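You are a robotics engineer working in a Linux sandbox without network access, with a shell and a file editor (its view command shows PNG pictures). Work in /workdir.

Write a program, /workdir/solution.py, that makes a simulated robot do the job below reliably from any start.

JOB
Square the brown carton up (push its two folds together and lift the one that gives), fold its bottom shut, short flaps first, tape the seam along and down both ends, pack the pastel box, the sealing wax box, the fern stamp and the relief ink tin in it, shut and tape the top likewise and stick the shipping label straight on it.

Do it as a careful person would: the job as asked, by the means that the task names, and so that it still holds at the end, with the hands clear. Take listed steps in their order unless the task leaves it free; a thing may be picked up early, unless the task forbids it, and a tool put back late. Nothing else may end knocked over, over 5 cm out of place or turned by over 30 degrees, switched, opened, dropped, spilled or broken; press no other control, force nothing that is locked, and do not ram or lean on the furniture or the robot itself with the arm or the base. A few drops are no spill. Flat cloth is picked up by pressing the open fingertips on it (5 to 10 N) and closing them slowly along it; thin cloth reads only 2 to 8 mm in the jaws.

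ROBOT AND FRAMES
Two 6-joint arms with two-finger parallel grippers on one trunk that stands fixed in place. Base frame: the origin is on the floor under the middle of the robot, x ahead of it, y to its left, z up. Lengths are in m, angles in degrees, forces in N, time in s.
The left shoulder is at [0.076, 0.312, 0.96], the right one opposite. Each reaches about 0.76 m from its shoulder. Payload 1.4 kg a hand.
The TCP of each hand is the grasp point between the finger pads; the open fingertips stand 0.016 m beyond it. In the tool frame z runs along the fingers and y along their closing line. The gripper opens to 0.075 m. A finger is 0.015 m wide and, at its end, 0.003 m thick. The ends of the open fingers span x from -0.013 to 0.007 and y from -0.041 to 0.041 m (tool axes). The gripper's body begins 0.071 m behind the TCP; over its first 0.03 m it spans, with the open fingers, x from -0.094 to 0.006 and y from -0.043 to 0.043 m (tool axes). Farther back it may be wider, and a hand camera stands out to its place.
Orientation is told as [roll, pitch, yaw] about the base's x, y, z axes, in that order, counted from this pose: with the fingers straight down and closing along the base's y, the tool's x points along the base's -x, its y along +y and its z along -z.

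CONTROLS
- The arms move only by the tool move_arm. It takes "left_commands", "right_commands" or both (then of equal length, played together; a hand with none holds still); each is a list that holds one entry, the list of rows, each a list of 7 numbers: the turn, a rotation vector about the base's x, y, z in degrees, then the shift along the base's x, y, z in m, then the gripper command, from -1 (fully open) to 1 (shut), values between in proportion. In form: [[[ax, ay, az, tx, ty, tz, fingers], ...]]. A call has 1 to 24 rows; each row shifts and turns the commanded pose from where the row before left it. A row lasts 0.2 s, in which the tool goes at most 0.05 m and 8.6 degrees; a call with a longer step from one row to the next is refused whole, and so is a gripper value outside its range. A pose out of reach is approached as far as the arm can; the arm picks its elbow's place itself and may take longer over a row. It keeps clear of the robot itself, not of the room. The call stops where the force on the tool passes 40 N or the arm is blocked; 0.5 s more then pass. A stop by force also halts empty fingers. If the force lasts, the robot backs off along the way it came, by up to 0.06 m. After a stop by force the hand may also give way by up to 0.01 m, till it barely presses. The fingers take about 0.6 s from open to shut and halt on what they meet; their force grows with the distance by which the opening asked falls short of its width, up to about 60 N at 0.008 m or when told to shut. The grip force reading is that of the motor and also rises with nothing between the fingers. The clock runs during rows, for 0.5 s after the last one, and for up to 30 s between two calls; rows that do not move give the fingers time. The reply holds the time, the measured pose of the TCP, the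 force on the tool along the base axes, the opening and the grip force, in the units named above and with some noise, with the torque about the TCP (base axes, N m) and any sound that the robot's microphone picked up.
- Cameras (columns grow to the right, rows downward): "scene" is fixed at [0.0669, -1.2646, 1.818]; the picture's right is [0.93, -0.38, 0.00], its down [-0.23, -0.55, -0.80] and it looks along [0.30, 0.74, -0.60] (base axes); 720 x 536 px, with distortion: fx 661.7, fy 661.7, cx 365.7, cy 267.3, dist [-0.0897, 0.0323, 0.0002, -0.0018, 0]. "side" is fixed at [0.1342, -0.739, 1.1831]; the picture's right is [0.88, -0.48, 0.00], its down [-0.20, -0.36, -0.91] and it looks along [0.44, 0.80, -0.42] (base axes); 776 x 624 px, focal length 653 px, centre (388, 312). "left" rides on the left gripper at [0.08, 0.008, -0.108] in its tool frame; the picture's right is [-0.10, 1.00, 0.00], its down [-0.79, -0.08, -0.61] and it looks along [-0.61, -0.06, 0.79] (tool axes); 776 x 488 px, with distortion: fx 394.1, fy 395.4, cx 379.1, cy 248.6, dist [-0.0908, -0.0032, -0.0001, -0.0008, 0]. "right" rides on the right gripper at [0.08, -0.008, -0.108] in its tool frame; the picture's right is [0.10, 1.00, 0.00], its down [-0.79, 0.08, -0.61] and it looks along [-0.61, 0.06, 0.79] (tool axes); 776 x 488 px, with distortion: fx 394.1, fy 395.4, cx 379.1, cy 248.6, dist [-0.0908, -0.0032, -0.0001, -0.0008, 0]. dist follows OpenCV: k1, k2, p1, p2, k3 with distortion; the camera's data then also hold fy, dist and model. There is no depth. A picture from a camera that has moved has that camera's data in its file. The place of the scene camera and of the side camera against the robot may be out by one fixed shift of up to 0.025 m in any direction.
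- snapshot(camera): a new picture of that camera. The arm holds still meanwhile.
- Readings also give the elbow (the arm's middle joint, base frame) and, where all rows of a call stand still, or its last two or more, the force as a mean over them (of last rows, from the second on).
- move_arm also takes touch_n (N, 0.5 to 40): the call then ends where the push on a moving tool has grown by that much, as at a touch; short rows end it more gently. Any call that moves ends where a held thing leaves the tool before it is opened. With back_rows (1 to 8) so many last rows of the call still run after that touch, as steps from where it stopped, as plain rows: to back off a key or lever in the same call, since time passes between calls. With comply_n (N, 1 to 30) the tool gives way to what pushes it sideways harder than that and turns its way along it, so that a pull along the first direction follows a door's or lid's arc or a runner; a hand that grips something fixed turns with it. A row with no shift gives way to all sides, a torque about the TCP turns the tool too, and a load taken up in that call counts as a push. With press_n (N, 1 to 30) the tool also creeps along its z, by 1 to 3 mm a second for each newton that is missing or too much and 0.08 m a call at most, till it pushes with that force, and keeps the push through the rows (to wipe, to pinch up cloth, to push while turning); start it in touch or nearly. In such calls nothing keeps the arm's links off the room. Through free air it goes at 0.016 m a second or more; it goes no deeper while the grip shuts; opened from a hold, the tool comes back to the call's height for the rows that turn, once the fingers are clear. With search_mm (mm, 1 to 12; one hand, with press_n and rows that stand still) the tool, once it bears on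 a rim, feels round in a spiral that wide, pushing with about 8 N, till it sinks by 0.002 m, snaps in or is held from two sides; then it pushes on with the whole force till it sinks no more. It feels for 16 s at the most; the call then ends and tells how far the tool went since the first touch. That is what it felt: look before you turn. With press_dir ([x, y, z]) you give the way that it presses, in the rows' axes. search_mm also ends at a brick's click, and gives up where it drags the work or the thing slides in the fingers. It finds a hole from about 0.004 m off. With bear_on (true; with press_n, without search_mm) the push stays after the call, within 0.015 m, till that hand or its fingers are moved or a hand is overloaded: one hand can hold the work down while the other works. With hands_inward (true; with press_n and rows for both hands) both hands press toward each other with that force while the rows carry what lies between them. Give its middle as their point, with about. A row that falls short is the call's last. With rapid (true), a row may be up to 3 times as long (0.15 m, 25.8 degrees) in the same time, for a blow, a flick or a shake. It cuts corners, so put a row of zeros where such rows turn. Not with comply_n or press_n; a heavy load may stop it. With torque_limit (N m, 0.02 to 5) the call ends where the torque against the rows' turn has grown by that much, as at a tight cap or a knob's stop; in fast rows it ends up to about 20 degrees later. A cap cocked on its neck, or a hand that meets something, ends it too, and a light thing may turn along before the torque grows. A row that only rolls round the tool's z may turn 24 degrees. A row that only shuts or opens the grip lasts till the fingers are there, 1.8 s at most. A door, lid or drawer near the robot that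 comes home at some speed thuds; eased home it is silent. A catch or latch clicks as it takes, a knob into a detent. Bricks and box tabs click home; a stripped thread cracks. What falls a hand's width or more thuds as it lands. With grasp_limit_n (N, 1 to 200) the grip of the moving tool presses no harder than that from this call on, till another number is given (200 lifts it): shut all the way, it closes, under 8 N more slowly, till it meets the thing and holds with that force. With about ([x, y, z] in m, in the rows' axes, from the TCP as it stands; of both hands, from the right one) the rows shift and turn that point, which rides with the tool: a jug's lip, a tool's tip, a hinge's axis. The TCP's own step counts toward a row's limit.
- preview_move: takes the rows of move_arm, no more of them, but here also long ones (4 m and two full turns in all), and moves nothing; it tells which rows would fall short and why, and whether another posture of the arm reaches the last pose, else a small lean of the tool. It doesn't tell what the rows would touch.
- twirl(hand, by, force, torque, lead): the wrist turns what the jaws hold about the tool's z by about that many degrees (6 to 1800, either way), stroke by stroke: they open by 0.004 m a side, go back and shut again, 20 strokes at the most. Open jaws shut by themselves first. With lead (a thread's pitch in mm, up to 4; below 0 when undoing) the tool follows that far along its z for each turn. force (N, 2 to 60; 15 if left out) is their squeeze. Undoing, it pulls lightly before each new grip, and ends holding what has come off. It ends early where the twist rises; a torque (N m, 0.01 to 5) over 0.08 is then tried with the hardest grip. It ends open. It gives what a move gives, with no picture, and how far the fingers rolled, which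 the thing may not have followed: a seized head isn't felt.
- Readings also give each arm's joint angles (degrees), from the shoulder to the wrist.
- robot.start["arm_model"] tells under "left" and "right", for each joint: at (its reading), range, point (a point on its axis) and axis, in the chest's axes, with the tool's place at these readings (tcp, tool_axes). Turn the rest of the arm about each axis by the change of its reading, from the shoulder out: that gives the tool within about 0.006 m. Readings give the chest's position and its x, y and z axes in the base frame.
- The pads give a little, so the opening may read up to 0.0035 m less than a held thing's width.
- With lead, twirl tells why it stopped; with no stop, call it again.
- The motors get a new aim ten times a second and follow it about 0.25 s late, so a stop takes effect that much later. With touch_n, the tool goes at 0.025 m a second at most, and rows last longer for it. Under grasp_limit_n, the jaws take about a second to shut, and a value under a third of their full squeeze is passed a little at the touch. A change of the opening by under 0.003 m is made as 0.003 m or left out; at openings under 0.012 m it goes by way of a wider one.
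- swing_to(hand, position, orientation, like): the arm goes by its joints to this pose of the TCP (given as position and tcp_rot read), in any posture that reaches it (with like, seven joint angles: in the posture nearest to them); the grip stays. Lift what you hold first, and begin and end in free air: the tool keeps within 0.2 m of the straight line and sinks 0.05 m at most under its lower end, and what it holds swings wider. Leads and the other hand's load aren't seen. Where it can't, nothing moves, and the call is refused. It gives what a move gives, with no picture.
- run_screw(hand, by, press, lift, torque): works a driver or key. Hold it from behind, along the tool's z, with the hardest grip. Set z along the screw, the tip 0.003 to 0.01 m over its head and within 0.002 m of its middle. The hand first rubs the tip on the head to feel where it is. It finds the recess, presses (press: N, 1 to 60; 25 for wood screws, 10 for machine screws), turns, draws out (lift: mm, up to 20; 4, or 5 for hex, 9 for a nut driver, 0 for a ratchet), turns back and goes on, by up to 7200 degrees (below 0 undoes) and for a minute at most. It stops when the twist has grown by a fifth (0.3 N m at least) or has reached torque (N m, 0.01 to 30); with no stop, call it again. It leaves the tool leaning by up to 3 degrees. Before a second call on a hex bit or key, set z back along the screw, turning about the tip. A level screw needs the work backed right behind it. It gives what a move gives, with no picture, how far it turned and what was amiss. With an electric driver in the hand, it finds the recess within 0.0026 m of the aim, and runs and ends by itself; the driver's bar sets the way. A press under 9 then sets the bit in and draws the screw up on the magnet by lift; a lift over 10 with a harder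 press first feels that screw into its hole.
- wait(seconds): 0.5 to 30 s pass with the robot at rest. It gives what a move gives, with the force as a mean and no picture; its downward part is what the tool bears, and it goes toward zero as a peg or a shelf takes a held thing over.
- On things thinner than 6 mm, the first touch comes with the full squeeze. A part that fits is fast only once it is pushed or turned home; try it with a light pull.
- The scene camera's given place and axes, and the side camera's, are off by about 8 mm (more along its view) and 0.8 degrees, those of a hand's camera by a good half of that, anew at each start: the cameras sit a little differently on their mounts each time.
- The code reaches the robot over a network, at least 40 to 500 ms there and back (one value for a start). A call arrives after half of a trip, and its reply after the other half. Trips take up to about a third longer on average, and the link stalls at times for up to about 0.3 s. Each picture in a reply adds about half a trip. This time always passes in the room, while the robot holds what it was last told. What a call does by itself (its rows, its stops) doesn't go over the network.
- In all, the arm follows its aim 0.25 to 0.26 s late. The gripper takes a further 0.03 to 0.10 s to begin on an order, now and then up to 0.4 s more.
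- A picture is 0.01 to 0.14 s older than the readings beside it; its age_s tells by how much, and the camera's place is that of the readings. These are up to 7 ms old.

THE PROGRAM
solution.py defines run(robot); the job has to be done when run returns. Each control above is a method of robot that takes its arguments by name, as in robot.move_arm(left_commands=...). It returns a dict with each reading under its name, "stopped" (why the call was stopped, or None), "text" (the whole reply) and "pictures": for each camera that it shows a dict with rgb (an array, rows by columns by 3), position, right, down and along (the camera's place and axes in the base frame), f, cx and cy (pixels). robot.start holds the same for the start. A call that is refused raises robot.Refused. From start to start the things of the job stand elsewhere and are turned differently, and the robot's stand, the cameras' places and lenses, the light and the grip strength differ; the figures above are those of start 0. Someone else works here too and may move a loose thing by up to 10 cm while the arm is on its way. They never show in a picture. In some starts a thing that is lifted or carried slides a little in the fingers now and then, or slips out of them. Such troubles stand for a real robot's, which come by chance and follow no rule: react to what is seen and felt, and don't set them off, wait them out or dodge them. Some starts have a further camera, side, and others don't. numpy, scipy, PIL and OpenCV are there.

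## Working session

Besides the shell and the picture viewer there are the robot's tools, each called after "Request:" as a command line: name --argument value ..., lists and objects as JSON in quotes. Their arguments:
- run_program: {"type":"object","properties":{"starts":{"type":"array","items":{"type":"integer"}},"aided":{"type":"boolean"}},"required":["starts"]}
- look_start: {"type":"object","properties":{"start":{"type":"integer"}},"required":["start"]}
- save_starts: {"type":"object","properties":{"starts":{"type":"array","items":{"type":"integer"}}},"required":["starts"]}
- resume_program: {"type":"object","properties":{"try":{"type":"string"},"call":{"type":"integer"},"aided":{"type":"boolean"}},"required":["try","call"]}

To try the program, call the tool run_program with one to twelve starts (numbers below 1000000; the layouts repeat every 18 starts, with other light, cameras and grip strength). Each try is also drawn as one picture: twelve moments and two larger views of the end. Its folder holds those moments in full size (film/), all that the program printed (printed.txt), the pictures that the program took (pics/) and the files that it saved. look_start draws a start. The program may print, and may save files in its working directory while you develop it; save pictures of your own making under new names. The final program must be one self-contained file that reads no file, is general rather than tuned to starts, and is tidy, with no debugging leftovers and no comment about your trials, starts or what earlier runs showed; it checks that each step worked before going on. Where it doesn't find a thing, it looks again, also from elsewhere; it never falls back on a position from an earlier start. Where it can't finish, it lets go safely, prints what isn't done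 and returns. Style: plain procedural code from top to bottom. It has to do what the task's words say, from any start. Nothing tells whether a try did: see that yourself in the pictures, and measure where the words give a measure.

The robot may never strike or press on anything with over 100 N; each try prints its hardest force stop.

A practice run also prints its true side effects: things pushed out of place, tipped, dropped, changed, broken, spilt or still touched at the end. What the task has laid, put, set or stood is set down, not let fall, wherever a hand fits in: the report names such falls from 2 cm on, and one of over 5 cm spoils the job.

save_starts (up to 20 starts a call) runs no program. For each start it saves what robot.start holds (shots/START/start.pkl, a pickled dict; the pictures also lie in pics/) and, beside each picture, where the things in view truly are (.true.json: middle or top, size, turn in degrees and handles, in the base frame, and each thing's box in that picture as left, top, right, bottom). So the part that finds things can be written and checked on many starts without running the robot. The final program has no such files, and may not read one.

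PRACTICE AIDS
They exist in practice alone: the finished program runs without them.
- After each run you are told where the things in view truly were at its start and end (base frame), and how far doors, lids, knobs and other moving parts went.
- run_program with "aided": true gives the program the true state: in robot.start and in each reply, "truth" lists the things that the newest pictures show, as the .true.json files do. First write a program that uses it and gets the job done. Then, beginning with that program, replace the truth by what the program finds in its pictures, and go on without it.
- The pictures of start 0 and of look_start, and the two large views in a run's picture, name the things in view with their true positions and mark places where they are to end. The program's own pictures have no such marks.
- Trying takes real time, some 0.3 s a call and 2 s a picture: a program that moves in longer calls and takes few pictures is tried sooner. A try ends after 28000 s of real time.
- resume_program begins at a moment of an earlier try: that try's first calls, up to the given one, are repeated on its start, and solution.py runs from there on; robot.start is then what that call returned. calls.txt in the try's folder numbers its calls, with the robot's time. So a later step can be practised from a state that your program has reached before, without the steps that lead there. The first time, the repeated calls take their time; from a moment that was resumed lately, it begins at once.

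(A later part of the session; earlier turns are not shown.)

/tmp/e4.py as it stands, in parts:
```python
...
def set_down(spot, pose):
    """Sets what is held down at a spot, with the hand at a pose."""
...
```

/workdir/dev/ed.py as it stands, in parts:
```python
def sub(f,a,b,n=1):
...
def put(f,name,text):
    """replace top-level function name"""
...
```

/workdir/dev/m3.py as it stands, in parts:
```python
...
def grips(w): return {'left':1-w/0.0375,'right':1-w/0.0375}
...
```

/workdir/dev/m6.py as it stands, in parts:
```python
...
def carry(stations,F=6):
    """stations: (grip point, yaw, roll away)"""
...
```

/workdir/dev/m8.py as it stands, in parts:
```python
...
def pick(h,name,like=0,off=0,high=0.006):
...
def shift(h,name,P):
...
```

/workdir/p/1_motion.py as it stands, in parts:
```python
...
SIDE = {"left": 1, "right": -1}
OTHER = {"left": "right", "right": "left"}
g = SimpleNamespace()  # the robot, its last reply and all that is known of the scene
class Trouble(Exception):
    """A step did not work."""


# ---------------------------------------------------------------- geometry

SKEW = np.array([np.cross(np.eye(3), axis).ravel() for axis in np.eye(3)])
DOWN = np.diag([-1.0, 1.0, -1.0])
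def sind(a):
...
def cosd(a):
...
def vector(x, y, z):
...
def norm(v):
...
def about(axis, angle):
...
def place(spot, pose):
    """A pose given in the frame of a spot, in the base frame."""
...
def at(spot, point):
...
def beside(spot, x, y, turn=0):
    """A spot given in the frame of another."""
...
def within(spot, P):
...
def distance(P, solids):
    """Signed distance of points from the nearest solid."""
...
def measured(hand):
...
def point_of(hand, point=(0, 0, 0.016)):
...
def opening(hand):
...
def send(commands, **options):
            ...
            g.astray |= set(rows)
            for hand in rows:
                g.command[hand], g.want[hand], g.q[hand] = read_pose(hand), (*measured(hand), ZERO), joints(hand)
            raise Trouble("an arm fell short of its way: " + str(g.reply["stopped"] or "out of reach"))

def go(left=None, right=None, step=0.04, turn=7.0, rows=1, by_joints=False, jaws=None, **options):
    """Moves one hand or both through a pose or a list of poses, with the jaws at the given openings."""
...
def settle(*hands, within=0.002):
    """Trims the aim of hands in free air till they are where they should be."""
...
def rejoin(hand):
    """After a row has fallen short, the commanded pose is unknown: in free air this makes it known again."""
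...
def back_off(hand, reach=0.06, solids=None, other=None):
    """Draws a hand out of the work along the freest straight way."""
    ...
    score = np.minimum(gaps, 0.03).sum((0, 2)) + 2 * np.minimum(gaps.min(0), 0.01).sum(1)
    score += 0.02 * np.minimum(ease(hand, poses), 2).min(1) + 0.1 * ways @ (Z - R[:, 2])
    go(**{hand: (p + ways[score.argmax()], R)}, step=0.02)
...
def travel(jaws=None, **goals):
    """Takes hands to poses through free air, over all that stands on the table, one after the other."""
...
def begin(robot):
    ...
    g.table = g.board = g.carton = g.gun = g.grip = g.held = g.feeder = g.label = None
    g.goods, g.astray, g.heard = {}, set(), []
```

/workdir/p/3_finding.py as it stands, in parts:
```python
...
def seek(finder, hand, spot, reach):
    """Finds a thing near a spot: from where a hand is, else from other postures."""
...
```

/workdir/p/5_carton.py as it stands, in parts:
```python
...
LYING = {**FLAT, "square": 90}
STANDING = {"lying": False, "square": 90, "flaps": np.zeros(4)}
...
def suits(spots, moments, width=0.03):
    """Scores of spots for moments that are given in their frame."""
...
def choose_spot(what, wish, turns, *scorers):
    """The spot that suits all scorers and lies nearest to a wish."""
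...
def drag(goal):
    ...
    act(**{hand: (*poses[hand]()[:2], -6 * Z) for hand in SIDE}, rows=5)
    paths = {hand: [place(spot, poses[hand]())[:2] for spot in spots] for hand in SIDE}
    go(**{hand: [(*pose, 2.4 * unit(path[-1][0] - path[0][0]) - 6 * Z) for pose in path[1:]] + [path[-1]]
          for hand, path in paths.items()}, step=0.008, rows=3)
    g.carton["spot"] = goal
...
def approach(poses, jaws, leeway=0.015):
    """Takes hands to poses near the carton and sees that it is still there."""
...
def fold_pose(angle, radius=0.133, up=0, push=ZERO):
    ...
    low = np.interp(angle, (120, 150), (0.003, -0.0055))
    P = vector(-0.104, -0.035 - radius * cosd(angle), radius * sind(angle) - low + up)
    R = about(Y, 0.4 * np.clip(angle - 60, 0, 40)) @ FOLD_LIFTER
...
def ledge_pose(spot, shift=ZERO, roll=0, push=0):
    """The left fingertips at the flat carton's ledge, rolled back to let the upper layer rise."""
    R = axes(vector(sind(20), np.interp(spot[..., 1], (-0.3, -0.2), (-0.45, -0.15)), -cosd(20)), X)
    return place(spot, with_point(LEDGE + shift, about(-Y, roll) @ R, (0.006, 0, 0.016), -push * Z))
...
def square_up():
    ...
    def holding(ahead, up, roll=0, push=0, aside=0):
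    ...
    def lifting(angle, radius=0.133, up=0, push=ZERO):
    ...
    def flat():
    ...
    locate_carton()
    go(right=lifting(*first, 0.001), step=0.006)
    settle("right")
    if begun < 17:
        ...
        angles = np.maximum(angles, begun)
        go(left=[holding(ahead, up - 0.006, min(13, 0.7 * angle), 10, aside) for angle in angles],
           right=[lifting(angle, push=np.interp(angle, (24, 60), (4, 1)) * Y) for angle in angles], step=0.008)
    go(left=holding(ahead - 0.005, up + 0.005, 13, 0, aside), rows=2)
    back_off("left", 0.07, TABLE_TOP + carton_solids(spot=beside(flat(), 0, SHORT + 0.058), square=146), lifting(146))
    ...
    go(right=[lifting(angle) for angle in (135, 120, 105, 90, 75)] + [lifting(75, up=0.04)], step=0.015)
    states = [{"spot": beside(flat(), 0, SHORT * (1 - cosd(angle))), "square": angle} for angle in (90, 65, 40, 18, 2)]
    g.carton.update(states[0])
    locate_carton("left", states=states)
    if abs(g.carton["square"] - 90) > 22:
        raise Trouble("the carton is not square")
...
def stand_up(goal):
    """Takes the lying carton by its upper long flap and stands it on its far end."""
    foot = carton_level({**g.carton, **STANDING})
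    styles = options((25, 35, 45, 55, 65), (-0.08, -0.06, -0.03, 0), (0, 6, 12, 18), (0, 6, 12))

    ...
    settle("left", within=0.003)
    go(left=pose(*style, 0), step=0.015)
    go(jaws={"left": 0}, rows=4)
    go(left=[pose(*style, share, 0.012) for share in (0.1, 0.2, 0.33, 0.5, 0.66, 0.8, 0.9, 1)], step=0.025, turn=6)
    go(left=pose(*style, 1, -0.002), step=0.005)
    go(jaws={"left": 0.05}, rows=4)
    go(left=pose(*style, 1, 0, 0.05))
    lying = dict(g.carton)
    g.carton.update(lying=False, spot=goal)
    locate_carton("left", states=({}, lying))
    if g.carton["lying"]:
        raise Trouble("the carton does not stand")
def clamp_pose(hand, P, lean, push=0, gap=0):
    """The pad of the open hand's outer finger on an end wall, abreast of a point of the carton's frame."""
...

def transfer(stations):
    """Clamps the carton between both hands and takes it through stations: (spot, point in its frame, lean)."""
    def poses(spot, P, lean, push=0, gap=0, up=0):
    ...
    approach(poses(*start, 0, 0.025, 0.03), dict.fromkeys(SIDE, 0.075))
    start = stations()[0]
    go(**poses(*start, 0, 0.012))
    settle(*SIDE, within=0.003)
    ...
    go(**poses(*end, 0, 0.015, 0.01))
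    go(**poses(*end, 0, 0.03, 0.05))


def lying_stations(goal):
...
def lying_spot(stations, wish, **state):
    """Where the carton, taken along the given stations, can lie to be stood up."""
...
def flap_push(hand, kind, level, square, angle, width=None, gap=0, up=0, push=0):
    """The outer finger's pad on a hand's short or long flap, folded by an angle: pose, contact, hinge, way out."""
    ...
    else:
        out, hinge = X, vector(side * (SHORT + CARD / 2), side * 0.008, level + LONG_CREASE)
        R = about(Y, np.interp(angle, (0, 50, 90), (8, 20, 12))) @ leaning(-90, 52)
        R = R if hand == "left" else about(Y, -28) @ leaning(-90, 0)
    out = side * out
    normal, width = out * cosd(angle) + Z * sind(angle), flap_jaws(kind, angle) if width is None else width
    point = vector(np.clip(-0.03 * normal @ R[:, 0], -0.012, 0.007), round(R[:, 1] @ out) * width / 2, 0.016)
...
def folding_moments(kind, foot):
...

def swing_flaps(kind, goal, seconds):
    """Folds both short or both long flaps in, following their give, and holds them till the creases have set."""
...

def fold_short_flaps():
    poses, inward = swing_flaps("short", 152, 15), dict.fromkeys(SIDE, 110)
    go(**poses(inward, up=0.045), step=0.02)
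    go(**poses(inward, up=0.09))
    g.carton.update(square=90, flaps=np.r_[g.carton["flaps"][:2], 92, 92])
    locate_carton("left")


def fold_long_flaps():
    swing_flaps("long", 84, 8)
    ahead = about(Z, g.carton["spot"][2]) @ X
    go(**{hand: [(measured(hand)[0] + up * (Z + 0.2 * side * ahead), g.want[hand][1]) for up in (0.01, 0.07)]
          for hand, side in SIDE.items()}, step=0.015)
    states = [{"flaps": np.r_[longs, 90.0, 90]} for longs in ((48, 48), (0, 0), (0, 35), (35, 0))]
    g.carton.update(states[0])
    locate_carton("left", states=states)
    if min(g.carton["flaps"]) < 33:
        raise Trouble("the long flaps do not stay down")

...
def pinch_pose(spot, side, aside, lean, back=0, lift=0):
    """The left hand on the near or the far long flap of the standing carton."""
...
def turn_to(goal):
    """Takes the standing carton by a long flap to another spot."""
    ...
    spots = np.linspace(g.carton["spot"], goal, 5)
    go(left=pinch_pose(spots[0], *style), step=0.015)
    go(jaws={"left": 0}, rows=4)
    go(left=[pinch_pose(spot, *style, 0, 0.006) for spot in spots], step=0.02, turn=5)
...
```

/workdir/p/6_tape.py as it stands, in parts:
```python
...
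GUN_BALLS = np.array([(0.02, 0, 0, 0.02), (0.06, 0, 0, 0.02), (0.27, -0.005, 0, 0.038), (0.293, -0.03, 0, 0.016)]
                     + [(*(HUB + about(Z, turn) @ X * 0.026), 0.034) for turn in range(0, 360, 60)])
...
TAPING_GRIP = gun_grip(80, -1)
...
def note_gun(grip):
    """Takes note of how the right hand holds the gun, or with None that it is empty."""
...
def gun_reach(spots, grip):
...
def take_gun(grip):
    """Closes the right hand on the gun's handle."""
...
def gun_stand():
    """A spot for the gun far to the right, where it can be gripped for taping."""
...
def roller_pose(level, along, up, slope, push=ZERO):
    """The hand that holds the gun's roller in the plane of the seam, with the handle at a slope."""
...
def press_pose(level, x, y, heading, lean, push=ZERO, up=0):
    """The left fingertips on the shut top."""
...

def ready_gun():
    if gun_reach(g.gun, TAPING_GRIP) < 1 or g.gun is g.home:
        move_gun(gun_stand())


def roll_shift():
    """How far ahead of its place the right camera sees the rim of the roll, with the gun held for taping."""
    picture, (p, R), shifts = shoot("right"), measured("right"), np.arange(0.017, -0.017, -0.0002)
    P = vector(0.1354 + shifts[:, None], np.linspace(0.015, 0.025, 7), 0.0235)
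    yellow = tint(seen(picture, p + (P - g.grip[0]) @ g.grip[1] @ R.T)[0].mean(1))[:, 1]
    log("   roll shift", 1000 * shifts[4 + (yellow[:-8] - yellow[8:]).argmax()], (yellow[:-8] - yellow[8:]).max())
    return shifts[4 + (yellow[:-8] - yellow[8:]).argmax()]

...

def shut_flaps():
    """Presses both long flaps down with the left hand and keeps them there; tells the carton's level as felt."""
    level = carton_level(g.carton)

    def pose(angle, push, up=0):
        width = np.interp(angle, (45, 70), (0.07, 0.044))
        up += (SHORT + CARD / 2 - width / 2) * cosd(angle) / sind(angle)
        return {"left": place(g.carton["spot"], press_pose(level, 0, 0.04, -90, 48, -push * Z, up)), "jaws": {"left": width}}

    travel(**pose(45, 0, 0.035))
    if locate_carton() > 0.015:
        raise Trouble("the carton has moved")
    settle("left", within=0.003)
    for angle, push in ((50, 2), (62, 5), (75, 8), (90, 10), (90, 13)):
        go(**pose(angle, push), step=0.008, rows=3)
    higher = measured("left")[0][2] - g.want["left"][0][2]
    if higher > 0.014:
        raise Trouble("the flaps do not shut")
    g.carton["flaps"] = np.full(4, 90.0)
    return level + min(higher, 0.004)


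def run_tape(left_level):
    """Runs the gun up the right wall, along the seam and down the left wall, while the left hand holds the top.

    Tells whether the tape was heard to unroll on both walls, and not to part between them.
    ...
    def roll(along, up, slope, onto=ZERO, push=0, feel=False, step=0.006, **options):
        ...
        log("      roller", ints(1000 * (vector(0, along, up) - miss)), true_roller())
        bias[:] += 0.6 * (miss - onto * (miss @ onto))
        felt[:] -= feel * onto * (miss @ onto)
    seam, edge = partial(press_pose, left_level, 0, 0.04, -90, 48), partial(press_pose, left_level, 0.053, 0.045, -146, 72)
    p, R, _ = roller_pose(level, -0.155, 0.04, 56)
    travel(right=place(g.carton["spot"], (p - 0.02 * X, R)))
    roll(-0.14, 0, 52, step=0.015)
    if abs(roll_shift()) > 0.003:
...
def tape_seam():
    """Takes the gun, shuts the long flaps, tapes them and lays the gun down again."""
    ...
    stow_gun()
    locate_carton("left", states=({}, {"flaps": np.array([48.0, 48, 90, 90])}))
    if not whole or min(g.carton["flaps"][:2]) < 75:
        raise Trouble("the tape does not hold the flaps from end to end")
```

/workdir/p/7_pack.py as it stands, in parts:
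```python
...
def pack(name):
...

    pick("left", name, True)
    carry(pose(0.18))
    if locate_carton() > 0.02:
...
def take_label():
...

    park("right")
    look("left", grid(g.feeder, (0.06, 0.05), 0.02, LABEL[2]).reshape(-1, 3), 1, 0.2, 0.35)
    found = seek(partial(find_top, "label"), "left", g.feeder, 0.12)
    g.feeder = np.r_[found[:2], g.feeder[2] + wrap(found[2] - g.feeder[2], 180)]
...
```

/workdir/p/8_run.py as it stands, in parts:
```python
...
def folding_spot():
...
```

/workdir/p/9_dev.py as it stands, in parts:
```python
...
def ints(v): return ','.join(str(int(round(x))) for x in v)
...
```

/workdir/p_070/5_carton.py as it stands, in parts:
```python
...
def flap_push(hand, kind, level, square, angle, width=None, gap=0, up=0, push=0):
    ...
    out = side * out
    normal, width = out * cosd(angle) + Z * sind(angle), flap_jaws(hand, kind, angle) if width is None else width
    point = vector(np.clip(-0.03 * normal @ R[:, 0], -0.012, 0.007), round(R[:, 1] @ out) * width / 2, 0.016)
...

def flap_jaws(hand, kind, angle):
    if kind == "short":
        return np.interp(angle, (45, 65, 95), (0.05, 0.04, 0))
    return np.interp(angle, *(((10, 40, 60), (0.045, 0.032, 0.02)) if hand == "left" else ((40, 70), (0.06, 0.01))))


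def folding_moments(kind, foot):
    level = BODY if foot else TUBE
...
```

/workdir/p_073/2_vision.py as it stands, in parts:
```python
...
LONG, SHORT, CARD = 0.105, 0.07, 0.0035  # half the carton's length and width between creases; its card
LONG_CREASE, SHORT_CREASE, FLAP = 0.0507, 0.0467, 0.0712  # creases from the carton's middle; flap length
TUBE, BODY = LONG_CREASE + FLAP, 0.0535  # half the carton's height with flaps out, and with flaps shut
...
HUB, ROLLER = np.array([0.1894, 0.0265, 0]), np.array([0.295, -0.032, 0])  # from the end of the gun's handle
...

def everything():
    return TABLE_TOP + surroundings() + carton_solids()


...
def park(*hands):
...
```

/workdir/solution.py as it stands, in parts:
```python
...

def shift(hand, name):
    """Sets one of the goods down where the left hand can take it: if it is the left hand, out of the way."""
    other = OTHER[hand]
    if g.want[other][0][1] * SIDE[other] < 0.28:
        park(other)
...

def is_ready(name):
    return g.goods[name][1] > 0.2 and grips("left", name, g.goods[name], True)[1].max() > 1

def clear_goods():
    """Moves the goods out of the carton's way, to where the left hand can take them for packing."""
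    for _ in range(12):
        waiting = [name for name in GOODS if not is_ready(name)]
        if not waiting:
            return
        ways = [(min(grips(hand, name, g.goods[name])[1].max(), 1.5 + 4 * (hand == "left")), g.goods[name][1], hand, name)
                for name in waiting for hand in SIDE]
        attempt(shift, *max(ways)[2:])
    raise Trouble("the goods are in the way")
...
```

```bash
cd /workdir; cat p/8_run.py p/9_dev.py; cat x/all.py; cat dev/mk; cat dev/ed.py; cat v/sim.py
```

```text
# ---------------------------------------------------------------- the job

def withdraw():
    """Draws the hands out of the work and sets down what they carry."""
    def leave(hand):
        go(**{hand: measured(hand)}, rows=2)
        if not (g.held and g.held.hand == hand or {"left": g.label, "right": g.grip}[hand] is not None):
            go(jaws={hand: min(max(opening(hand) + 0.012, g.jaws[hand]), 0.075)}, rows=2, grasp_limit_n=200)
        back_off(hand)
        if hand in g.astray:
            rejoin(hand)

    for step in (partial(leave, "left"), partial(leave, "right"), put_back, stow_gun, return_label):
        try:
            step()
        except Trouble as trouble:
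            print("While withdrawing:", trouble)


def attempt(step, *args):
    """Does a step, and tries it again if it fails."""
    for tries_left in (2, 1, 0):
        try:
            return step(*args)
        except Trouble as trouble:
            print(f"{step.__name__.replace('_', ' ')}: {trouble}")
            log("RETRY", step.__name__, trouble)
            if not tries_left:
                raise
            withdraw()


def lay_for_standing():
    if lying_fit(g.carton["spot"][None])[0] < 2:
        goal = lying_spot(lying_stations, g.carton["spot"])
        transfer(partial(lying_stations, goal))
        g.carton["spot"] = goal
        locate_carton("left")


def topple():
    state = {**LYING, "foot": 90}
    goal = lying_spot(toppling_stations, (0.48, -0.14, -10), **state)
    transfer(partial(toppling_stations, goal))
    standing = dict(g.carton)
    g.carton.update(state, spot=goal)
    locate_carton("left", states=({}, standing))
    if not g.carton["lying"]:
        raise Trouble("the carton does not lie")


def folding_spot():
    return standing_spot((0.44, -0.06, 0), g.carton["foot"], folding_moments("short", g.carton["foot"]))


def close_end():
    attempt(turn_to, folding_spot())
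    attempt(fold_short_flaps)
    attempt(turn_to, taping_spot(g.carton["foot"]))
    attempt(fold_long_flaps)
    attempt(tape_seam)


def job():
    survey()
    clear_goods()
    attempt(ready_gun)
    attempt(square_up)
    attempt(lay_for_standing)
    attempt(stand_up, folding_spot())
    close_end()
    attempt(topple)
    attempt(stand_up, packing_spot())
    for name in SLOTS:
        attempt(pack, name)
    close_end()
    attempt(move_gun, g.home)
    attempt(stick_label)
    attempt(rub_label)
    park("left", "right")


def run(robot):
    begin(robot)
    try:
        job()
    except (Trouble, robot.Refused) as trouble:
        print("The job is not done:", trouble)
        withdraw()

# ================================================================ development harness
import pickle, os, copy, glob, time, traceback
np.set_printoptions(precision=3, suppress=True, linewidth=200)
D = SimpleNamespace(f=None, seen={}, step=0, skip=0, shots=0, quiet=False, first={})
def log(*a): print(*a, file=D.f, flush=True)
def ints(v): return ','.join(str(int(round(x))) for x in v)
def state(): return copy.deepcopy({k: v for k, v in g.__dict__.items() if k not in ('robot', 'reply')})
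def T(name): return D.seen.get(name)
def note(r):
    for t in r.get('truth', []) or []: D.seen[t['name']] = t; D.first.setdefault(t['name'], t)
    extra = [l[:170] for l in r['text'].split('\n') if l and not l.startswith(('t:', 'left_', 'right_', 'chest', 'left joints allow', 'right joints allow', 'stops so far', 'picture', 'truth'))]
    if extra and r.get('t', 0) > 0: log('   TEXT', extra)
class Proxy:
    def __init__(o, r): o.r = r; o.start = r.start; o.Refused = r.Refused
    def __getattr__(o, name):
        def call(**k):
            r = getattr(o.r, name)(**k); note(r)
            if name == 'snapshot':
                raw = dict(r['pictures'][k['camera']]); raw['rgb'] = cv2.imencode('.png', raw['rgb'])[1]
                pickle.dump((k['camera'], raw, {a: b for a, b in {**g.reply, **r}.items() if a not in ('pictures', 'text')}, state(), dict(D.seen)), open(f'shot{D.shots:03d}.pkl', 'wb')); log('   shot', D.shots, k['camera']); D.shots += 1
            if name == 'swing_to': log('   SWING', k['hand'])
            return r
        return call
def brief(h):
    p, R = measured(h); c, C, F = g.want[h]; w = opening(h)
    return f"{h[0].upper()} {ints(p*1000)} e{ints((p-c)*1000)}/{norm(rotvec(R@C.T)):.0f} F{ints(force(h))} m{slack(g.q[h]):.0f}" + (f' w{w*1000:.1f}' if 0 < w < 0.07 else '')
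def true_carton():
    tr = [t for t in g.reply.get('truth', []) or [] if t['name'].startswith('brown carton') and 'centre' in t]
    w = [t['now'] if 'back' not in t['name'] else 180 - t['now'] for t in tr if t['name'].endswith('wall')]
    if len(tr) < 3: return None
    th = D.th = np.mean(w) if w else getattr(D, 'th', 90); e = np.array([cosd(th), 0, sind(th)]); m = np.array([-sind(th), 0, cosd(th)]); L = []; M = []; fl = {}
    W = {'front': (0*X, -Z), 'right': (0.105*X+0.07*e, -m), 'back': (0.14*e, Z), 'left': (-0.105*X+0.07*e, m)}
    for t in tr:
        k = t['name'].split()[2:] or ['front', 'wall']; c, o = W[k[0]]; c = c + 0.00175*o
        if k[1] == 'wall':
            L.append(c); M.append(t['centre'])
            if 'axis' in t: L.append(c-0.1*Y); M.append(np.array(t['centre'])+0.1*np.array(t['axis']))
        else:
            s = Y if k[1] == 'top' else -Y; p = c+s*(0.0507 if k[0] in ('front', 'back') else 0.0467); fl[k[0][0]+k[1][0]] = t['now']
            L += [p, p+0.0356*(s*cosd(t['now'])-o*sind(t['now']))]; M += [t['pivot'], t['centre']]
    L = np.array(L); M = np.array(M); R = Rotation.align_vectors(M-M.mean(0), L-L.mean(0))[0].as_matrix()
    return M.mean(0)-R@L.mean(0)+R@(0.07*e), R, th, fl
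def truth_line():
    t = true_carton()
    if t is None: return ''
    c, R, th, fl = t; up = max(abs(R[2, 1]), abs(R[2, 2]))
    return f" | c{ints(c*1000)} psi{wrap(azimuth(R[:,0])+90):.0f} th{th:.0f} " + (f'tilt{np.degrees(np.arccos(min(1,up))):.0f} ' if up < 0.9985 else '') + ' '.join(f'{k}{a:.0f}' for k, a in sorted(fl.items()) if min(abs(a), abs(a-90)) > 2.5)
_go = go
def go(left=None, right=None, **k):
    try: _go(left, right, **k)
    finally:
        hands = [h for h, t in (('left', left), ('right', right)) if t is not None or h in (k.get('jaws') or {})]
        line = truth_line(); log(f"t{g.reply['t']:.1f}", *map(brief, hands), line if line != getattr(D, 'line', '') else ''); D.line = line
_route = route
def route(*a):
    r = _route(*a)
    if r[0] > 0.004: log(f'   lack {a[0]} {r[0]*1000:.0f}')
    return r
_begin = begin
def begin(robot):
    D.f = open('log.txt', 'w'); D.no = int(os.getcwd().split('start')[-1].split('_')[0]); D.t0 = time.time(); note(robot.start); _begin(Proxy(robot))
    if robot.start['t'] > 0:
        for f in sorted(glob.glob(f'/workdir/runs/*_start{D.no}/mark*.pkl'), reverse=True):
            t, pos, step, st, seen, first = pickle.load(open(f, 'rb'))
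            if abs(t-robot.start['t']) < 0.35 and all(np.abs(np.array(pos[h])-robot.start[h+'_position']).max() < 0.002 for h in SIDE):
                g.__dict__.update(st); D.skip = step; D.seen = {**seen, **D.seen}; D.first = first; log('resumed', f); break
        else: log('NO MATCH'); raise SystemExit
def steps(*names):
    for name in names:
        def wrapped(*a, _f=globals()[name], _n=name, **k):
            if D.quiet: return _f(*a, **k)
            D.step += 1
            if D.step < D.skip: return
            if D.step > getattr(D, 'last', 999): raise SystemExit
            pickle.dump((g.reply['t'], {h: g.reply[h+'_position'] for h in SIDE}, D.step, state(), D.seen, D.first), open(f'mark{D.step:02d}.pkl', 'wb'))
            log(f"== {D.step} {_n} {' '.join(x for x in a if isinstance(x, str))} t={g.reply['t']:.1f} real={time.time()-D.t0:.0f}"); D.quiet = True
            try: return _f(*a, **k)
            except Exception: log('FAIL', traceback.format_exc(limit=-4)); raise
            finally: D.quiet = False
        wrapped.__name__ = name; globals()[name] = wrapped
def true_roller():
    t = [t for t in g.reply.get('truth', []) or [] if t['name'] == 'red tape gun']; c = true_carton()
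    if not t or 'handles' not in t[0] or c is None: return ''
    psi = wrap(azimuth(c[1][:, 0])+90-g.carton['spot'][2], 180)+g.carton['spot'][2]; M = about(Z, psi); H = np.array(t[0]['handles'][0]); d = unit(np.array(t[0]['centre'])-H); n = unit(np.cross(d, np.cross(-M[:, 0], d)))
    gx = about(-n, 10.5)@d; return 'true ' + ints(1000*(H+0.235*gx-0.032*np.cross(n, gx)-c[0])@M)
_locate = locate_carton
def locate_carton(*a, **k):
    r = _locate(*a, **k); t = true_carton(); c = g.carton; line = f"   LOCATED {ints(c['spot']*[1000,1000,1])} sq{c['square']:.0f} fl{ints(c['flaps'])} moved{r*1000:.0f}"
    if t is not None: line += f" err {ints((c['spot'][:2]-t[0][:2])*1000)},{wrap(c['spot'][2]-azimuth(t[1][:,0])-90,180):.1f} th{t[2]:.0f}"
    log(line); return r
_survey = survey
def survey():
    _survey(); log('table', g.table, 'board', within(g.table, origin(g.board))[0], 'gun', g.gun, 'feeder', g.feeder, 'offsets', *[a['offset'].round(1) for a in g.arm.values()])
    log('errors', *[f"{n.split()[0]} {ints((s[:2]-T(n)['centre'][:2])*1000)}" for n, s in {**g.goods, 'shipping label': g.feeder}.items() if T(n)])
_choose = choose_spot
def choose_spot(what, wish, *a):
    return np.array(wish, float) if not D.quiet and D.step+1 < D.skip else _choose(what, wish, *a)
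STEPS = 'survey clear_goods ready_gun square_up lay_for_standing stand_up turn_to fold_short_flaps fold_long_flaps tape_seam topple pack move_gun stick_label rub_label'.split()
steps(*STEPS)
#!/bin/bash
# dev/mk [extra file]: dev build; dev/mk final: final build
cd /workdir
if [ "$1" = final ]; then cat p/[1-8]_*.py > solution.py; else cat p/[1-8]_*.py p/9_dev.py ${1:+x/$1.py} > solution.py; fi
python3 -m py_compile solution.py

def sub(f,a,b,n=1):
    import glob; f=glob.glob(f"/workdir/p/{f}_*.py")[0]
    s=open(f).read(); assert s.count(a)>=1,("missing",f,a)
    assert n==0 or s.count(a)==n,(f,a,s.count(a)); open(f,'w').write(s.replace(a,b))
def put(f,name,text):
    """replace top-level function name"""
    import glob,re; f=glob.glob(f"/workdir/p/{f}_*.py")[0]; s=open(f).read()
    m=re.search(r"^def "+name+r"\(.*?(?=^\S|\Z)",s[:],re.S|re.M); assert m,name
    i=m.start(); m2=re.search(r"^\S",s[i+4:].split("\n",1)[1],re.M); j=len(s) if not m2 else i+4+len(s[i+4:].split("\n",1)[0])+1+m2.start()
    open(f,'w').write(s[:i]+(text.strip("\n")+"\n"+("\n\n" if j<len(s) else "") if text else "")+s[j:])
# dry run of the whole job with an ideal arm: v/sim.py layouts
exec(open('/workdir/v/lay.py').read()); import traceback
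VERB=os.environ.get('V'); ints=lambda v:','.join(str(int(round(x))) for x in v); true_roller=lambda:''
T=lambda n:{'centre':np.zeros(3),'tilt':0}
def log(*a):
    if a and isinstance(a[0],str) and a[0]=='RETRY': OUT.append(' '.join(f'{f.name}:{f.lineno}' for f in traceback.extract_tb(a[2].__traceback__)[1:]))
    if a and isinstance(a[0],str) and a[0].startswith('   label score'): OUT.append('label '+ints(a[1]))
    if a and isinstance(a[0],str) and (a[0].startswith('RETRY') or a[0].startswith('   spot')): OUT.append(' '.join(ints(x*[1000,1000,1]) if isinstance(x,np.ndarray) else f'{x:.0f}' if isinstance(x,float) else str(x).strip() for x in a))
class Mock:
    class Refused(Exception): pass
    def __init__(o,st): o.start=st; o.r=dict(st); o.r['text']=''; o.r['stopped']=None; o.n=0
    def move_arm(o,**k):
        for h in SIDE:
            if h+'_commands' in k:
                p,R=forward(h,g.q[h])[:2]; o.r[h+'_position']=p; o.r[h+'_tcp_rot']=Rotation.from_matrix(R@DOWN).as_euler('xyz',degrees=True); n=len(k[h+'_commands'][0]); o.r[h+'_grip_width']=g.jaws[h] or 0.03*(k.get('grasp_limit_n')==18 or o.r[h+'_grip_width']==0.03 or (h=='right' and bool(g.grip)))
        o.r['t']+=0.2*n+1; o.n+=1; return dict(o.r)
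    def wait(o,seconds): o.r['t']+=seconds; return dict(o.r)
def shoot(c): g.robot.r['t']+=0.8; PICS.append(c); return {}
def survey(): g.eye=np.array(g.robot.start['pictures']['scene']['position']); park('left','right')
_rt=run_tape
def run_tape(l): _rt(l); return True
_mg=move_gun
def move_gun(goal):
    if VERB: OUT.append(f'move_gun {g.gun} {goal} reach {gun_reach(g.gun, TAPING_GRIP)}')
    _mg(goal)
def holds(*a): pass
def fit_carton(pictures,reach,state): return 1,{**g.carton,**state}
def fit_gun(p,spot): return spot
def find_gun(p,spot,half): return beside(spot,*-HUB[:2])
def find_top(name,p,spot,half,base=0): return spot.copy()
def label_turn(): shoot('right'); return 0
def roll_shift(): shoot("right"); return 0
def force(h): return g.want[h][2]
W={}
def worst(k,v,lim):
    if v<lim and v<W.get(k,(9e9,))[0]: W[k]=(v,next(f'{f.name}:{f.lineno}' for f in traceback.extract_stack()[::-1] if '/p/' in f.filename and '1_motion' not in f.filename and f.name not in('act','approach','roll','look')))
_send=send
def send(commands,**k):
    cur=dict(g.command)
    for poses in zip(*commands.values()):
        cur.update(zip(commands,poses)); B={h:balls(h,cur[h]) for h in SIDE}
        n={h:29 for h in SIDE}; worst('arms',1000*apart(*[(B[h][0][:29],B[h][1][:29]) for h in SIDE]),ARMS)
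        for h in commands:
            worst('ease'+h[0],slack(inverse(h,*cur[h])+[0,0,4,0,0,0]),0.5); P,r=B[h]
            worst('trunk'+h[0],1000*(distance(P,TRUNK)-r-np.clip(0.06-1.5*r,-0.005,0.013))[5:].min(),0)
            worst('things'+h[0],1000*(distance(P,surroundings(BUT))-r).min(),0)
    _send(commands,**k)
ARMS=15
_route=route
def route(*a):
    r=_route(*a); worst('lack'+a[0][0],-1000*r[0],-12); return r
depth=[0]; BUT=[]
def step(name):
    f=globals()[name]
    def w(*a,**k):
        if depth[0]: return f(*a,**k)
        depth[0]+=1; W.clear(); t=g.robot.r['t']; BUT[:]={'clear_goods':list(GOODS),'pack':list(GOODS),'ready_gun':['gun'],'move_gun':['gun'],'tape_seam':['gun'],'stick_label':['feeder']}.get(name,[])
        try: return f(*a,**k)
        finally:
            depth[0]-=1
            if W or VERB: OUT.append(f'{name}[{g.robot.r["t"]-t:.0f}s] '+' '.join(f'{k}{v:.0f}@{w}' for k,(v,w) in W.items()))
    w.__name__=name; globals()[name]=w
for n in 'clear_goods ready_gun square_up lay_for_standing stand_up turn_to fold_short_flaps fold_long_flaps tape_seam topple pack move_gun stick_label rub_label'.split(): step(n)
print=lambda *a,_p=print:None
for s in map(int,sys.argv[1:]):
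    OUT=[]; PICS=[]; layout(s); g.robot=Mock(g.robot.start); g.reply=dict(g.robot.r); t=time.time()
    try: (eval(os.environ['PRE']) if 'PRE' in os.environ else job()); OUT.append('DONE')
    except Trouble as e: OUT.append('GAVE UP '+str(e))
    except Exception: OUT.append(traceback.format_exc(limit=-3))
    if not VERB: OUT=[o for o in OUT if not(o.startswith('spot') and float(o.split()[-1])>=3)]
    sys.stdout.write(f'--- {s} t={g.robot.r["t"]:.0f} calls={g.robot.n} pics={len(PICS)} cpu={time.time()-t:.0f}\n'+''.join('  '+o+'\n' for o in OUT))
```

```bash
cd /workdir; cp -r p p_074pre; cat > /tmp/e1.py <<'EOF'
exec(open('/workdir/dev/ed.py').read())
# --- motion
sub(1,'''            for hand in rows:
                g.command[hand], g.want[hand], g.q[hand] = read_pose''','''            for hand in SIDE if g.reply["stopped"] else rows:
                g.command[hand], g.want[hand], g.q[hand] = read_pose''')
sub(1,'0.1 * ways @ (Z - R[:, 2])','0.1 * ways @ (Z - R[:, 2] + SIDE[hand] * Y)')
sub(1,'g.goods, g.astray, g.heard = {}, set(), []','g.goods, g.states, g.astray, g.heard = {}, [{}], set(), []')
# --- vision
sub(2,'''def everything():
    return TABLE_TOP + surroundings() + carton_solids()''','''def everything():
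    """All solids, with the carton in each of the states that it may be in."""
    return TABLE_TOP + surroundings() + [solid for state in g.states for solid in carton_solids(**state)]''')
# --- finding
put(3,'locate_carton','''
def locate_carton(*hands):
    """Finds the carton in the likeliest of the states that it may be in; tells how far it is from the first.

    The given hands look from good postures, and from others if that does not do.
    """
    def seek_within(reach, turns=(0,)):
        for number, state in enumerate(states):
            for turn in turns:
                share, carton = fit_carton(pictures, reach, {**state, "spot": state["spot"] + turn * Z})
                found.append((share - 0.03 * (number > 0) - 0.05 * (turn != 0), len(found), carton))

    states, points, found = [{**g.carton, **state} for state in g.states], carton_points(**g.states[0]), []
    pictures = [picture for hand in hands for picture in look(hand, points)]
    pictures += [shoot(camera) for camera in ("left", "right", "scene") if camera not in hands]
    seek_within(0.04)
    if max(found)[0] < 0.75:
        seek_within(0.12)
    if max(found)[0] < 0.62 and hands:
        pictures, found = [picture for hand in hands for picture in look(hand, points, 2, 0.4, 0.6)], []
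        park(*hands)
        pictures.append(shoot("scene"))
        seek_within(0.14, (0, 60, -60))
    share, _, carton = max(found)
    if share < 0.52:
        raise Trouble("the carton is not where it should be")
    g.carton, g.states = carton, [{}]
    return norm((carton["spot"] - states[0]["spot"]) * [1, 1, 0.002])
''')
# --- goods
put(4,'put_back','''
def put_back(tips):
    """Sets what is held down where it was taken.  If it has left the hand at its place in tips, finds it again."""
    held = g.held
    if held and opening(held.hand) > held.width - 0.006:
        set_down(held.spot, held.pose)
    elif held:
        g.held, g.carried[held.hand] = None, np.zeros((0, 4))
        if g.carton["lying"] or (np.abs(within(g.carton["spot"], tips[held.hand])[:2]) > (0.06, 0.095)).any():
            g.goods[held.name] = spot = np.r_[tips[held.hand][:2], held.spot[2]]
            g.goods[held.name] = seek(partial(find_top, held.name), held.hand, spot, 0.13)
''')
sub(4,'''def shift(hand, name):
    """Sets one of the goods down where the left hand can take it: if it is the left hand, out of the way."""
    other = OTHER[hand]
''','''def shift():
    """Sets one of the goods down where the left hand can take it: if the left hand does so, out of the way."""
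    ways = [(min(grips(hand, name, g.goods[name])[1].max(), 1.5 + 4 * (hand == "left")), g.goods[name][1], hand, name)
            for name in waiting() for hand in SIDE]
    if not ways:
        return
    hand, name = max(ways)[2:]
    other = OTHER[hand]
''')
put(4,'is_ready','''
def waiting():
    """The goods that do not yet lie ready for packing."""
    return [name for name, spot in g.goods.items() if spot[1] < 0.2 or grips("left", name, spot, True)[1].max() < 1]
''')
put(4,'clear_goods','''
def clear_goods():
    """Moves the goods out of the carton's way, to where the left hand can take them for packing."""
    for _ in range(12):
        if not waiting():
            return
        attempt(shift)
    raise Trouble("the goods are in the way")
''')
# --- carton
sub(5,'''    paths = {hand: [place(spot, poses[hand]())[:2] for spot in spots] for hand in SIDE}
''','''    paths = {hand: [place(spot, poses[hand]())[:2] for spot in spots] for hand in SIDE}
    g.states = [{"spot": spot} for spot in spots[::-4]]
''')
sub(5,'P = vector(-0.104, -0.035','P = vector(-0.097, -0.035')
sub(5,'(-0.3, -0.2), (-0.45, -0.15))','(-0.3, -0.2), (-0.45, -0.3))')
sub(5,'''    go(right=lifting(*first, 0.001), step=0.006)
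''','''    g.states = [{"spot": beside(flat(), 0, SHORT * (1 - cosd(angle))), "square": angle} for angle in (90, 65, 40, 18, 2)]
    go(right=lifting(*first, 0.001), step=0.006)
''')
sub(5,'min(13, 0.7 * angle), 10, aside)','np.interp(angle, (0, 19, 95, 125), (0, 13, 13, 16)), 10, aside)')
sub(5,'go(left=holding(ahead - 0.005, up + 0.005, 13, 0, aside), rows=2)','go(left=holding(ahead - 0.005, up + 0.005, 16, 0, aside), rows=2)')
sub(5,'''    states = [{"spot": beside(flat(), 0, SHORT * (1 - cosd(angle))), "square": angle} for angle in (90, 65, 40, 18, 2)]
    g.carton.update(states[0])
    locate_carton("left", states=states)
''','''    park("right")
    locate_carton("left")
''')
sub(5,'''    go(left=pose(*style, 0), step=0.015)
    go(jaws={"left": 0}, rows=4)
''','''    go(left=pose(*style, 0), step=0.015)
    go(jaws={"left": 0}, rows=4)
    g.states = [{"lying": False, "spot": goal}, {}]
''')
sub(5,'''    lying = dict(g.carton)
    g.carton.update(lying=False, spot=goal)
    locate_carton("left", states=({}, lying))
''','''    locate_carton("left")
''')
sub(5,'''    foot = carton_level({**g.carton, **STANDING})
    styles =''','''    if not g.carton["lying"]:
        return
    foot = carton_level({**g.carton, **STANDING})
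    styles =''')
sub(5,'''def transfer(stations):
    """Clamps the carton between both hands and takes it through stations: (spot, point in its frame, lean)."""''','''def transfer(stations, state):
    """Clamps the carton between both hands and takes it to a state through stations: (spot, point in its frame, lean)."""''')
sub(5,'''    start = stations()[0]
    go(**poses(*start, 0, 0.012))''','''    start, g.states = stations()[0], [state, {}]
    go(**poses(*start, 0, 0.012))''')
sub(5,'''    go(**poses(*end, 0, 0.03, 0.05))
''','''    go(**poses(*end, 0, 0.03, 0.05))
    locate_carton("left")
''')
sub(5,'''        out, hinge = X, vector(side * (SHORT + CARD / 2), side * 0.008, level + LONG_CREASE)
''','''        out, aside = X, np.interp(angle, (40, 70), (0.008, 0.014))
        hinge = vector(side * (SHORT + CARD / 2), side * aside, level + LONG_CREASE)
''')
sub(5,'flap_jaws(kind, angle) if width is None','flap_jaws(hand, kind, angle) if width is None')
put(5,'flap_jaws','''
def flap_jaws(hand, kind, angle):
    """The opening at which the inner finger keeps clear of both flaps."""
    if kind == "short":
        return np.interp(angle, (45, 65, 95), (0.05, 0.04, 0))
    return np.interp(angle, (10, 40, 62, 75), (0.045, 0.03, 0.03, 0.03 * (hand == "left")))
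''')
put(5,'swing_flaps','''
def swing_flaps(kind, goal, enough, seconds, states):
    """Folds both short or both long flaps in, following their give, and holds them till the creases have set.

    The flaps go to the goal, or at least far enough, and may end in any of the states.  The near long flap leads.
    """
    level, square = carton_level(g.carton), g.carton["square"]
    jaws, angles = {hand: flap_jaws(hand, kind, 0) for hand in SIDE}, dict.fromkeys(SIDE, 0)

    def poses(angles, **options):
        return {hand: place(g.carton["spot"], flap_push(hand, kind, level, square, angles[hand], jaws[hand], **options)[0])
                for hand in SIDE}

    approach(poses(angles, gap=0.015, up=0.04), jaws)
    square, g.states = g.carton["square"], states
    settle(*SIDE, within=0.003)
    go(**poses(angles, gap=0.012), step=0.01)
    settle(*SIDE, within=0.003)
    go(**poses(dict.fromkeys(SIDE, 5), push=3), step=0.006)
    for _ in range(24):
        last, angles, pushes = angles, {}, {}
        for hand in SIDE:
            _, point, hinge, out = flap_push(hand, kind, level, square, last[hand], opening(hand))
            arm = within(g.carton["spot"], point_of(hand, point)) - hinge
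            angles[hand] = np.degrees(np.arctan2(-arm @ out, arm[2])) + 2
            normal = about(Z, g.carton["spot"][2]) @ (out * cosd(angles[hand]) + Z * sind(angles[hand]))
            pushes[hand] = np.clip(-force(hand) @ normal, 2, 11)
        least = min(angles.values())
        log("      est", ints(angles.values()), ints(pushes.values()))
        if least > goal - 7 or least > enough and all(angles[hand] < last[hand] + 1.5 for hand in SIDE):
            break
        stride, moves = 11 if least < 40 else 16.5, {}
        jaws = {hand: flap_jaws(hand, kind, least if kind == "short" else angles[hand]) for hand in SIDE}
        for hand in SIDE:
            target = min(goal, angles[hand] + stride, least + stride + 8)
            if kind == "long" and hand == "left":
                target = min(target, max(angles["right"] + 6, 45))
            push = pushes[hand] * np.interp(angles[hand] - last[hand], (3, stride), (1.1, 0.85))
            moves[hand] = poses(dict.fromkeys(SIDE, target), push=push)[hand]
        go(**moves, jaws=jaws, step=0.008, rows=2)
    else:
        raise Trouble("the flaps do not fold")
    if kind == "short":
        go(**poses({hand: angles[hand] + 6 for hand in SIDE}, push=max(pushes.values()) + 1.5), rows=2)
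    g.reply = g.robot.wait(seconds=seconds)
    return poses
''')
put(5,'fold_short_flaps','''
def fold_short_flaps():
    states = [{"square": 90, "flaps": np.r_[g.carton["flaps"][:2], shorts]} for shorts in ((92, 92), (0, 92), (92, 0), (0, 0))]
    poses, inward = swing_flaps("short", 152, 125, 15, states), dict.fromkeys(SIDE, 110)
    go(**poses(inward, up=0.045), step=0.02)
    go(**poses(inward, up=0.09))
    locate_carton("left")
    if min(g.carton["flaps"][2:]) < 60:
        raise Trouble("the short flaps do not stay down")


def long_folds(*pairs):
    """States of the carton with its near and its far long flap at pairs of angles."""
    return [{"flaps": np.r_[pair, 90.0, 90]} for pair in pairs]
''')
put(5,'fold_long_flaps','''
def fold_long_flaps():
    swing_flaps("long", 100, 80, 8, long_folds((48, 48), (48, 24), (24, 48), (0, 40), (40, 0), (0, 0)))
    ahead = about(Z, g.carton["spot"][2]) @ X
    go(**{hand: [(measured(hand)[0] + up * (Z + 0.2 * side * ahead), g.want[hand][1]) for up in (0.01, 0.07)]
          for hand, side in SIDE.items()}, step=0.015)
    locate_carton("left")
    if min(g.carton["flaps"]) < 33:
        raise Trouble("the long flaps do not stay down")
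''')
sub(5,'''    go(left=pinch_pose(spots[0], *style), step=0.015)
''','''    g.states = [{"spot": spot} for spot in spots[::-4]]
    go(left=pinch_pose(spots[0], *style), step=0.015)
''')
sub(5,'''    g.carton["spot"] = goal
    locate_carton("left")''','''    locate_carton("left")''')
# --- tape
put(6,'taping_spot','''
def taping_fit(spots):
    """Scores of spots as places to tape the standing carton's seam."""
    level, gun, g.gun = carton_level(g.carton), g.gun, None
    note_gun(TAPING_GRIP)
    first, second = press_pose(level, 0, 0.04, -90, 48), press_pose(level, 0.053, 0.045, -146, 72)
    moments = [{"left": left, "right": roller_pose(level, *station)} for left, *station in (
        (first, -0.145, 0, 52), (first, -0.03, 0.063, 70), (second, 0.087, 0.063, 98), (second, 0.128, 0.037, 144),
        (second, 0.119, 0.002, 143), (second, 0.15, 0.1, 115))]
    score = suits(spots, moments, 0.02)
    note_gun(None)
    g.gun = gun
    return score


def taping_spot():
    """Where the long flaps can be folded and the seam be taped, with some leeway."""
    def leeway(spots):
        return np.min([taping_fit(spots + shift * X) for shift in (-0.008, 0.008)], 0) + 1

    foot = g.carton["foot"]
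    toppling = [{hand: clamp_pose(hand, vector(-0.0483, 0, TUBE + 0.028), 70) for hand in SIDE}] * (not foot)
    return choose_spot("tape the carton", (0.46, -0.1, 45), range(20, 71, 5), partial(room, **STANDING, foot=foot),
                       partial(suits, moments=folding_moments("long", foot)), leeway,
                       lambda spots: suits(spots, toppling, 0.075) + 4)
''')
put(6,'ready_gun','''
def ready_gun():
    move_gun(gun_stand())


def return_gun():
    """Lays the gun back where it was found, unless the carton is in the way."""
    hubs = np.linspace(beside(g.gun, *HUB[:2]), beside(g.home, *HUB[:2]), 5)
    P = at(beside(hubs, *-HUB[:2])[:, None], GUN_BALLS[:, :3] + GUN_HEIGHT * Z)
    if (distance(P, carton_solids()) - GUN_BALLS[:, 3]).min() > 0.012:
        move_gun(g.home)
''')
put(6,'shut_flaps','''
def shut_flaps():
    """Presses both long flaps down with the left hand and keeps them there; tells the carton's level as felt."""
    level = carton_level(g.carton)
    states = long_folds((90, 90), (48, 48), (90, 24), (24, 90), (48, 24), (24, 48))

    def pose(angle, push, up=0):
        width = np.interp(angle, (48, 72), (0.075, 0.044))
        up += (SHORT + CARD / 2 - width / 2) * cosd(angle) / sind(angle)
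        return {"left": place(g.carton["spot"], press_pose(level, 0, 0.04, -90, 48, -push * Z, up)), "jaws": {"left": width}}

    travel(**pose(45, 0, 0.035))
    if locate_carton() > 0.015:
        raise Trouble("the carton has moved")
    settle("left", within=0.003)
    g.states = states
    for angle, push in ((50, 2), (62, 5), (75, 8), (90, 10), (90, 13)):
        go(**pose(angle, push), step=0.008, rows=3)
    higher = measured("left")[0][2] - g.want["left"][0][2]
    locate_carton()
    g.states = states
    if higher > 0.014 or min(g.carton["flaps"][:2]) < 65:
        raise Trouble("the flaps do not shut")
    return level + min(higher, 0.004)
''')
sub(6,'''        bias[:] += 0.6''','''        if norm(miss) > 0.04:
            raise Trouble("the gun is caught")
        bias[:] += 0.6''')
sub(6,'''    p, R, _ = roller_pose(level, -0.155, 0.04, 56)
    travel(right=place(g.carton["spot"], (p - 0.02 * X, R)))
''','''    travel(right=place(g.carton["spot"], roller_pose(level, -0.15, 0.04, 58)))
''')
sub(6,'''    ready_gun()
    take_gun(TAPING_GRIP)''','''    if gun_reach(g.gun, TAPING_GRIP) < 1:
        ready_gun()
    take_gun(TAPING_GRIP)''')
sub(6,'''    locate_carton("left", states=({}, {"flaps": np.array([48.0, 48, 90, 90])}))
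''','''    locate_carton("left")
''')
sub(7,'''    pick("left", name, True)
''','''    if name not in g.goods:
        return
    pick("left", name, True)
''')
# --- run
put(8,'withdraw','''
def withdraw():
    """Draws the hands out of the work and sets down what they carry."""
    def leave(hand):
        if hand in working:
            go(**{hand: measured(hand)}, rows=2)
            if not (g.held and g.held.hand == hand or {"left": g.label, "right": g.grip}[hand] is not None):
                go(jaws={hand: min(max(opening(hand) + 0.012, g.jaws[hand]), 0.075)}, rows=2, grasp_limit_n=200)
            back_off(hand)
            working.remove(hand)
            if hand in g.astray:
                rejoin(hand)

    working, tips = set(SIDE), {hand: point_of(hand) for hand in SIDE}
    for step in [partial(leave, hand) for hand in 2 * list(SIDE)] + [partial(put_back, tips), stow_gun, return_label]:
        try:
            step()
        except Trouble as trouble:
            print("While withdrawing:", trouble)
''')
put(8,'attempt','''
def attempt(step, *args):
    """Does a step.  If it fails, withdraws, sees what has become of the carton and tries again."""
    for failures in range(4):
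        try:
            if failures:
                withdraw()
                park("left", "right")
                locate_carton("left")
            return step(*args)
        except Trouble as trouble:
            print(f"{step.__name__.replace('_', ' ')}: {trouble}")
            log("RETRY", step.__name__, trouble)
    raise GiveUp(step.__name__.replace("_", " "))
''')
sub(1,'''    """A step did not work."""
''','''    """A step did not work."""


class GiveUp(Exception):
    """A step did not work in several tries."""
''')
sub(8,'''        transfer(partial(lying_stations, goal))
        g.carton["spot"] = goal
        locate_carton("left")
''','''        transfer(partial(lying_stations, goal), {"spot": goal})
''')
put(8,'topple','''
def topple():
    if g.carton["lying"]:
        return
    state = {**LYING, "foot": 90}
    goal = lying_spot(toppling_stations, (0.48, -0.14, -10), **state)
    transfer(partial(toppling_stations, goal), {**state, "spot": goal})
    if not g.carton["lying"]:
        raise Trouble("the carton does not lie")
''')
put(8,'close_end','''
def shut_and_tape():
    """Takes the carton to where it can be taped, folds the long flaps if they are not down, and tapes them."""
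    if min(g.carton["flaps"][:2]) < 33:
        turn_to(taping_spot())
        fold_long_flaps()
    if min(g.carton["flaps"][:2]) < 70 and taping_fit(g.carton["spot"]) < min(-1, D.plan - 3):
        turn_to(taping_spot())
    tape_seam()


def close_end():
    attempt(turn_to, folding_spot())
    attempt(fold_short_flaps)
    attempt(shut_and_tape)
''')
sub(8,'min(-1, D.plan - 3)','-2')
sub(8,'''    attempt(move_gun, g.home)
    attempt(stick_label)
    attempt(rub_label)
''','''    attempt(stick_label)
    attempt(rub_label)
    attempt(return_gun)
''')
sub(8,'except (Trouble, robot.Refused) as trouble:','except (Trouble, GiveUp, robot.Refused) as trouble:')
sub(9,"topple pack move_gun stick_label rub_label'","topple pack stick_label rub_label return_gun'")
sub(9,"            if D.step > getattr(D, 'last', 999): raise SystemExit","            if D.step > getattr(D, 'last', 999) or time.time() > float(open('/workdir/deadline').read()): log('== DEADLINE'); raise SystemExit")
EOF
python3 /tmp/e1.py; sed -i "s/topple pack move_gun stick_label rub_label'.split/topple pack return_gun stick_label rub_label'.split/; s/'move_gun':\['gun'\]/'return_gun':['gun']/; s/except Trouble as e: OUT.append('GAVE UP/except (Trouble,GiveUp) as e: OUT.append('GAVE UP/" v/sim.py; cat v/lay.py; (python3 v/sim.py 0 > /tmp/s0.txt &  python3 v/sim.py 5 > /tmp/s5.txt; wait); cat /tmp/s0.txt /tmp/s5.txt
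```

```text
exec(open('/workdir/v/lib.py').read())
D=SimpleNamespace(); log=lambda *a:None
def layout(s):
    """world as in the truth; table, board and gun from the (uncalibrated) scene picture"""
    st=start(s); f=f'/tmp/lay{s}.pkl'; t=truth(s)
    if not os.path.exists(f):
        pics=[develop(st['pictures']['scene'],'scene')]; g.table=find_table(pics)
        if s==15: g.table=np.array([0.21,-0.57,0])
        fl=find_flat_carton(pics); g.carton={'spot':fl}
        c=t['brown carton']; sp=np.r_[(np.array(c['centre'])+0.07*about(Z,c['yaw'])[:,0])[:2],c['yaw']+90]; off=(sp-fl)*[1,1,0]
        pics[0]['hand']='x'; g.board=find_board(pics); gun=find_gun(pics,facing(0.24,-0.28)+10*Z,(0.26,0.22))
        if gun is None: print('no gun',s)
        if s in (13,17): gun=np.array([0.015,-0.27,-30])-off+(s==13)*np.array([-0.05,-0.06,0])
        pickle.dump((g.table+off,g.board+off,sp,None if gun is None else gun+off,off),open(f,'wb'))
    g.table,g.board,sp,g.gun,off=pickle.load(open(f,'rb')); g.home=g.gun
    g.carton={"spot":sp,"lying":True,"square":2,"foot":0,"flaps":np.zeros(4)}
    sp=lambda n:np.r_[t[n]['centre'][:2],t[n]['yaw']+90*(t[n]['size'][1]>t[n]['size'][0])]
    g.goods={n:sp(n) for n in GOODS}; g.feeder=sp('shipping label'); g.feeder[2]=wrap(g.feeder[2],180); return off
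--- 0 t=1064 calls=403 pics=127 cpu=78
  fold_short_flaps[57s] arms4@fold_short_flaps:379
  fold_long_flaps[45s] arms7@swing_flaps:367
  topple[52s] easel-1@transfer:247
  fold_short_flaps[59s] arms3@fold_short_flaps:379
  fold_long_flaps[42s] arms13@swing_flaps:367
  label 10,10,10,10,10,10,7,2,3,-23,-3,-23,-23,-23
  DONE
--- 5 t=1123 calls=436 pics=140 cpu=104
  ready_gun[20s] thingsr-14@move_gun:71
  fold_short_flaps[55s] arms4@fold_short_flaps:379
  fold_long_flaps[45s] arms9@swing_flaps:367
  fold_short_flaps[57s] arms3@fold_short_flaps:379
  fold_long_flaps[41s] arms14@swing_flaps:367
  label 8,4,6,7,6,10,10,10,8,10,2,10,-7,10
  return_gun[22s] thingsr-28@lay_gun:57
  DONE
```

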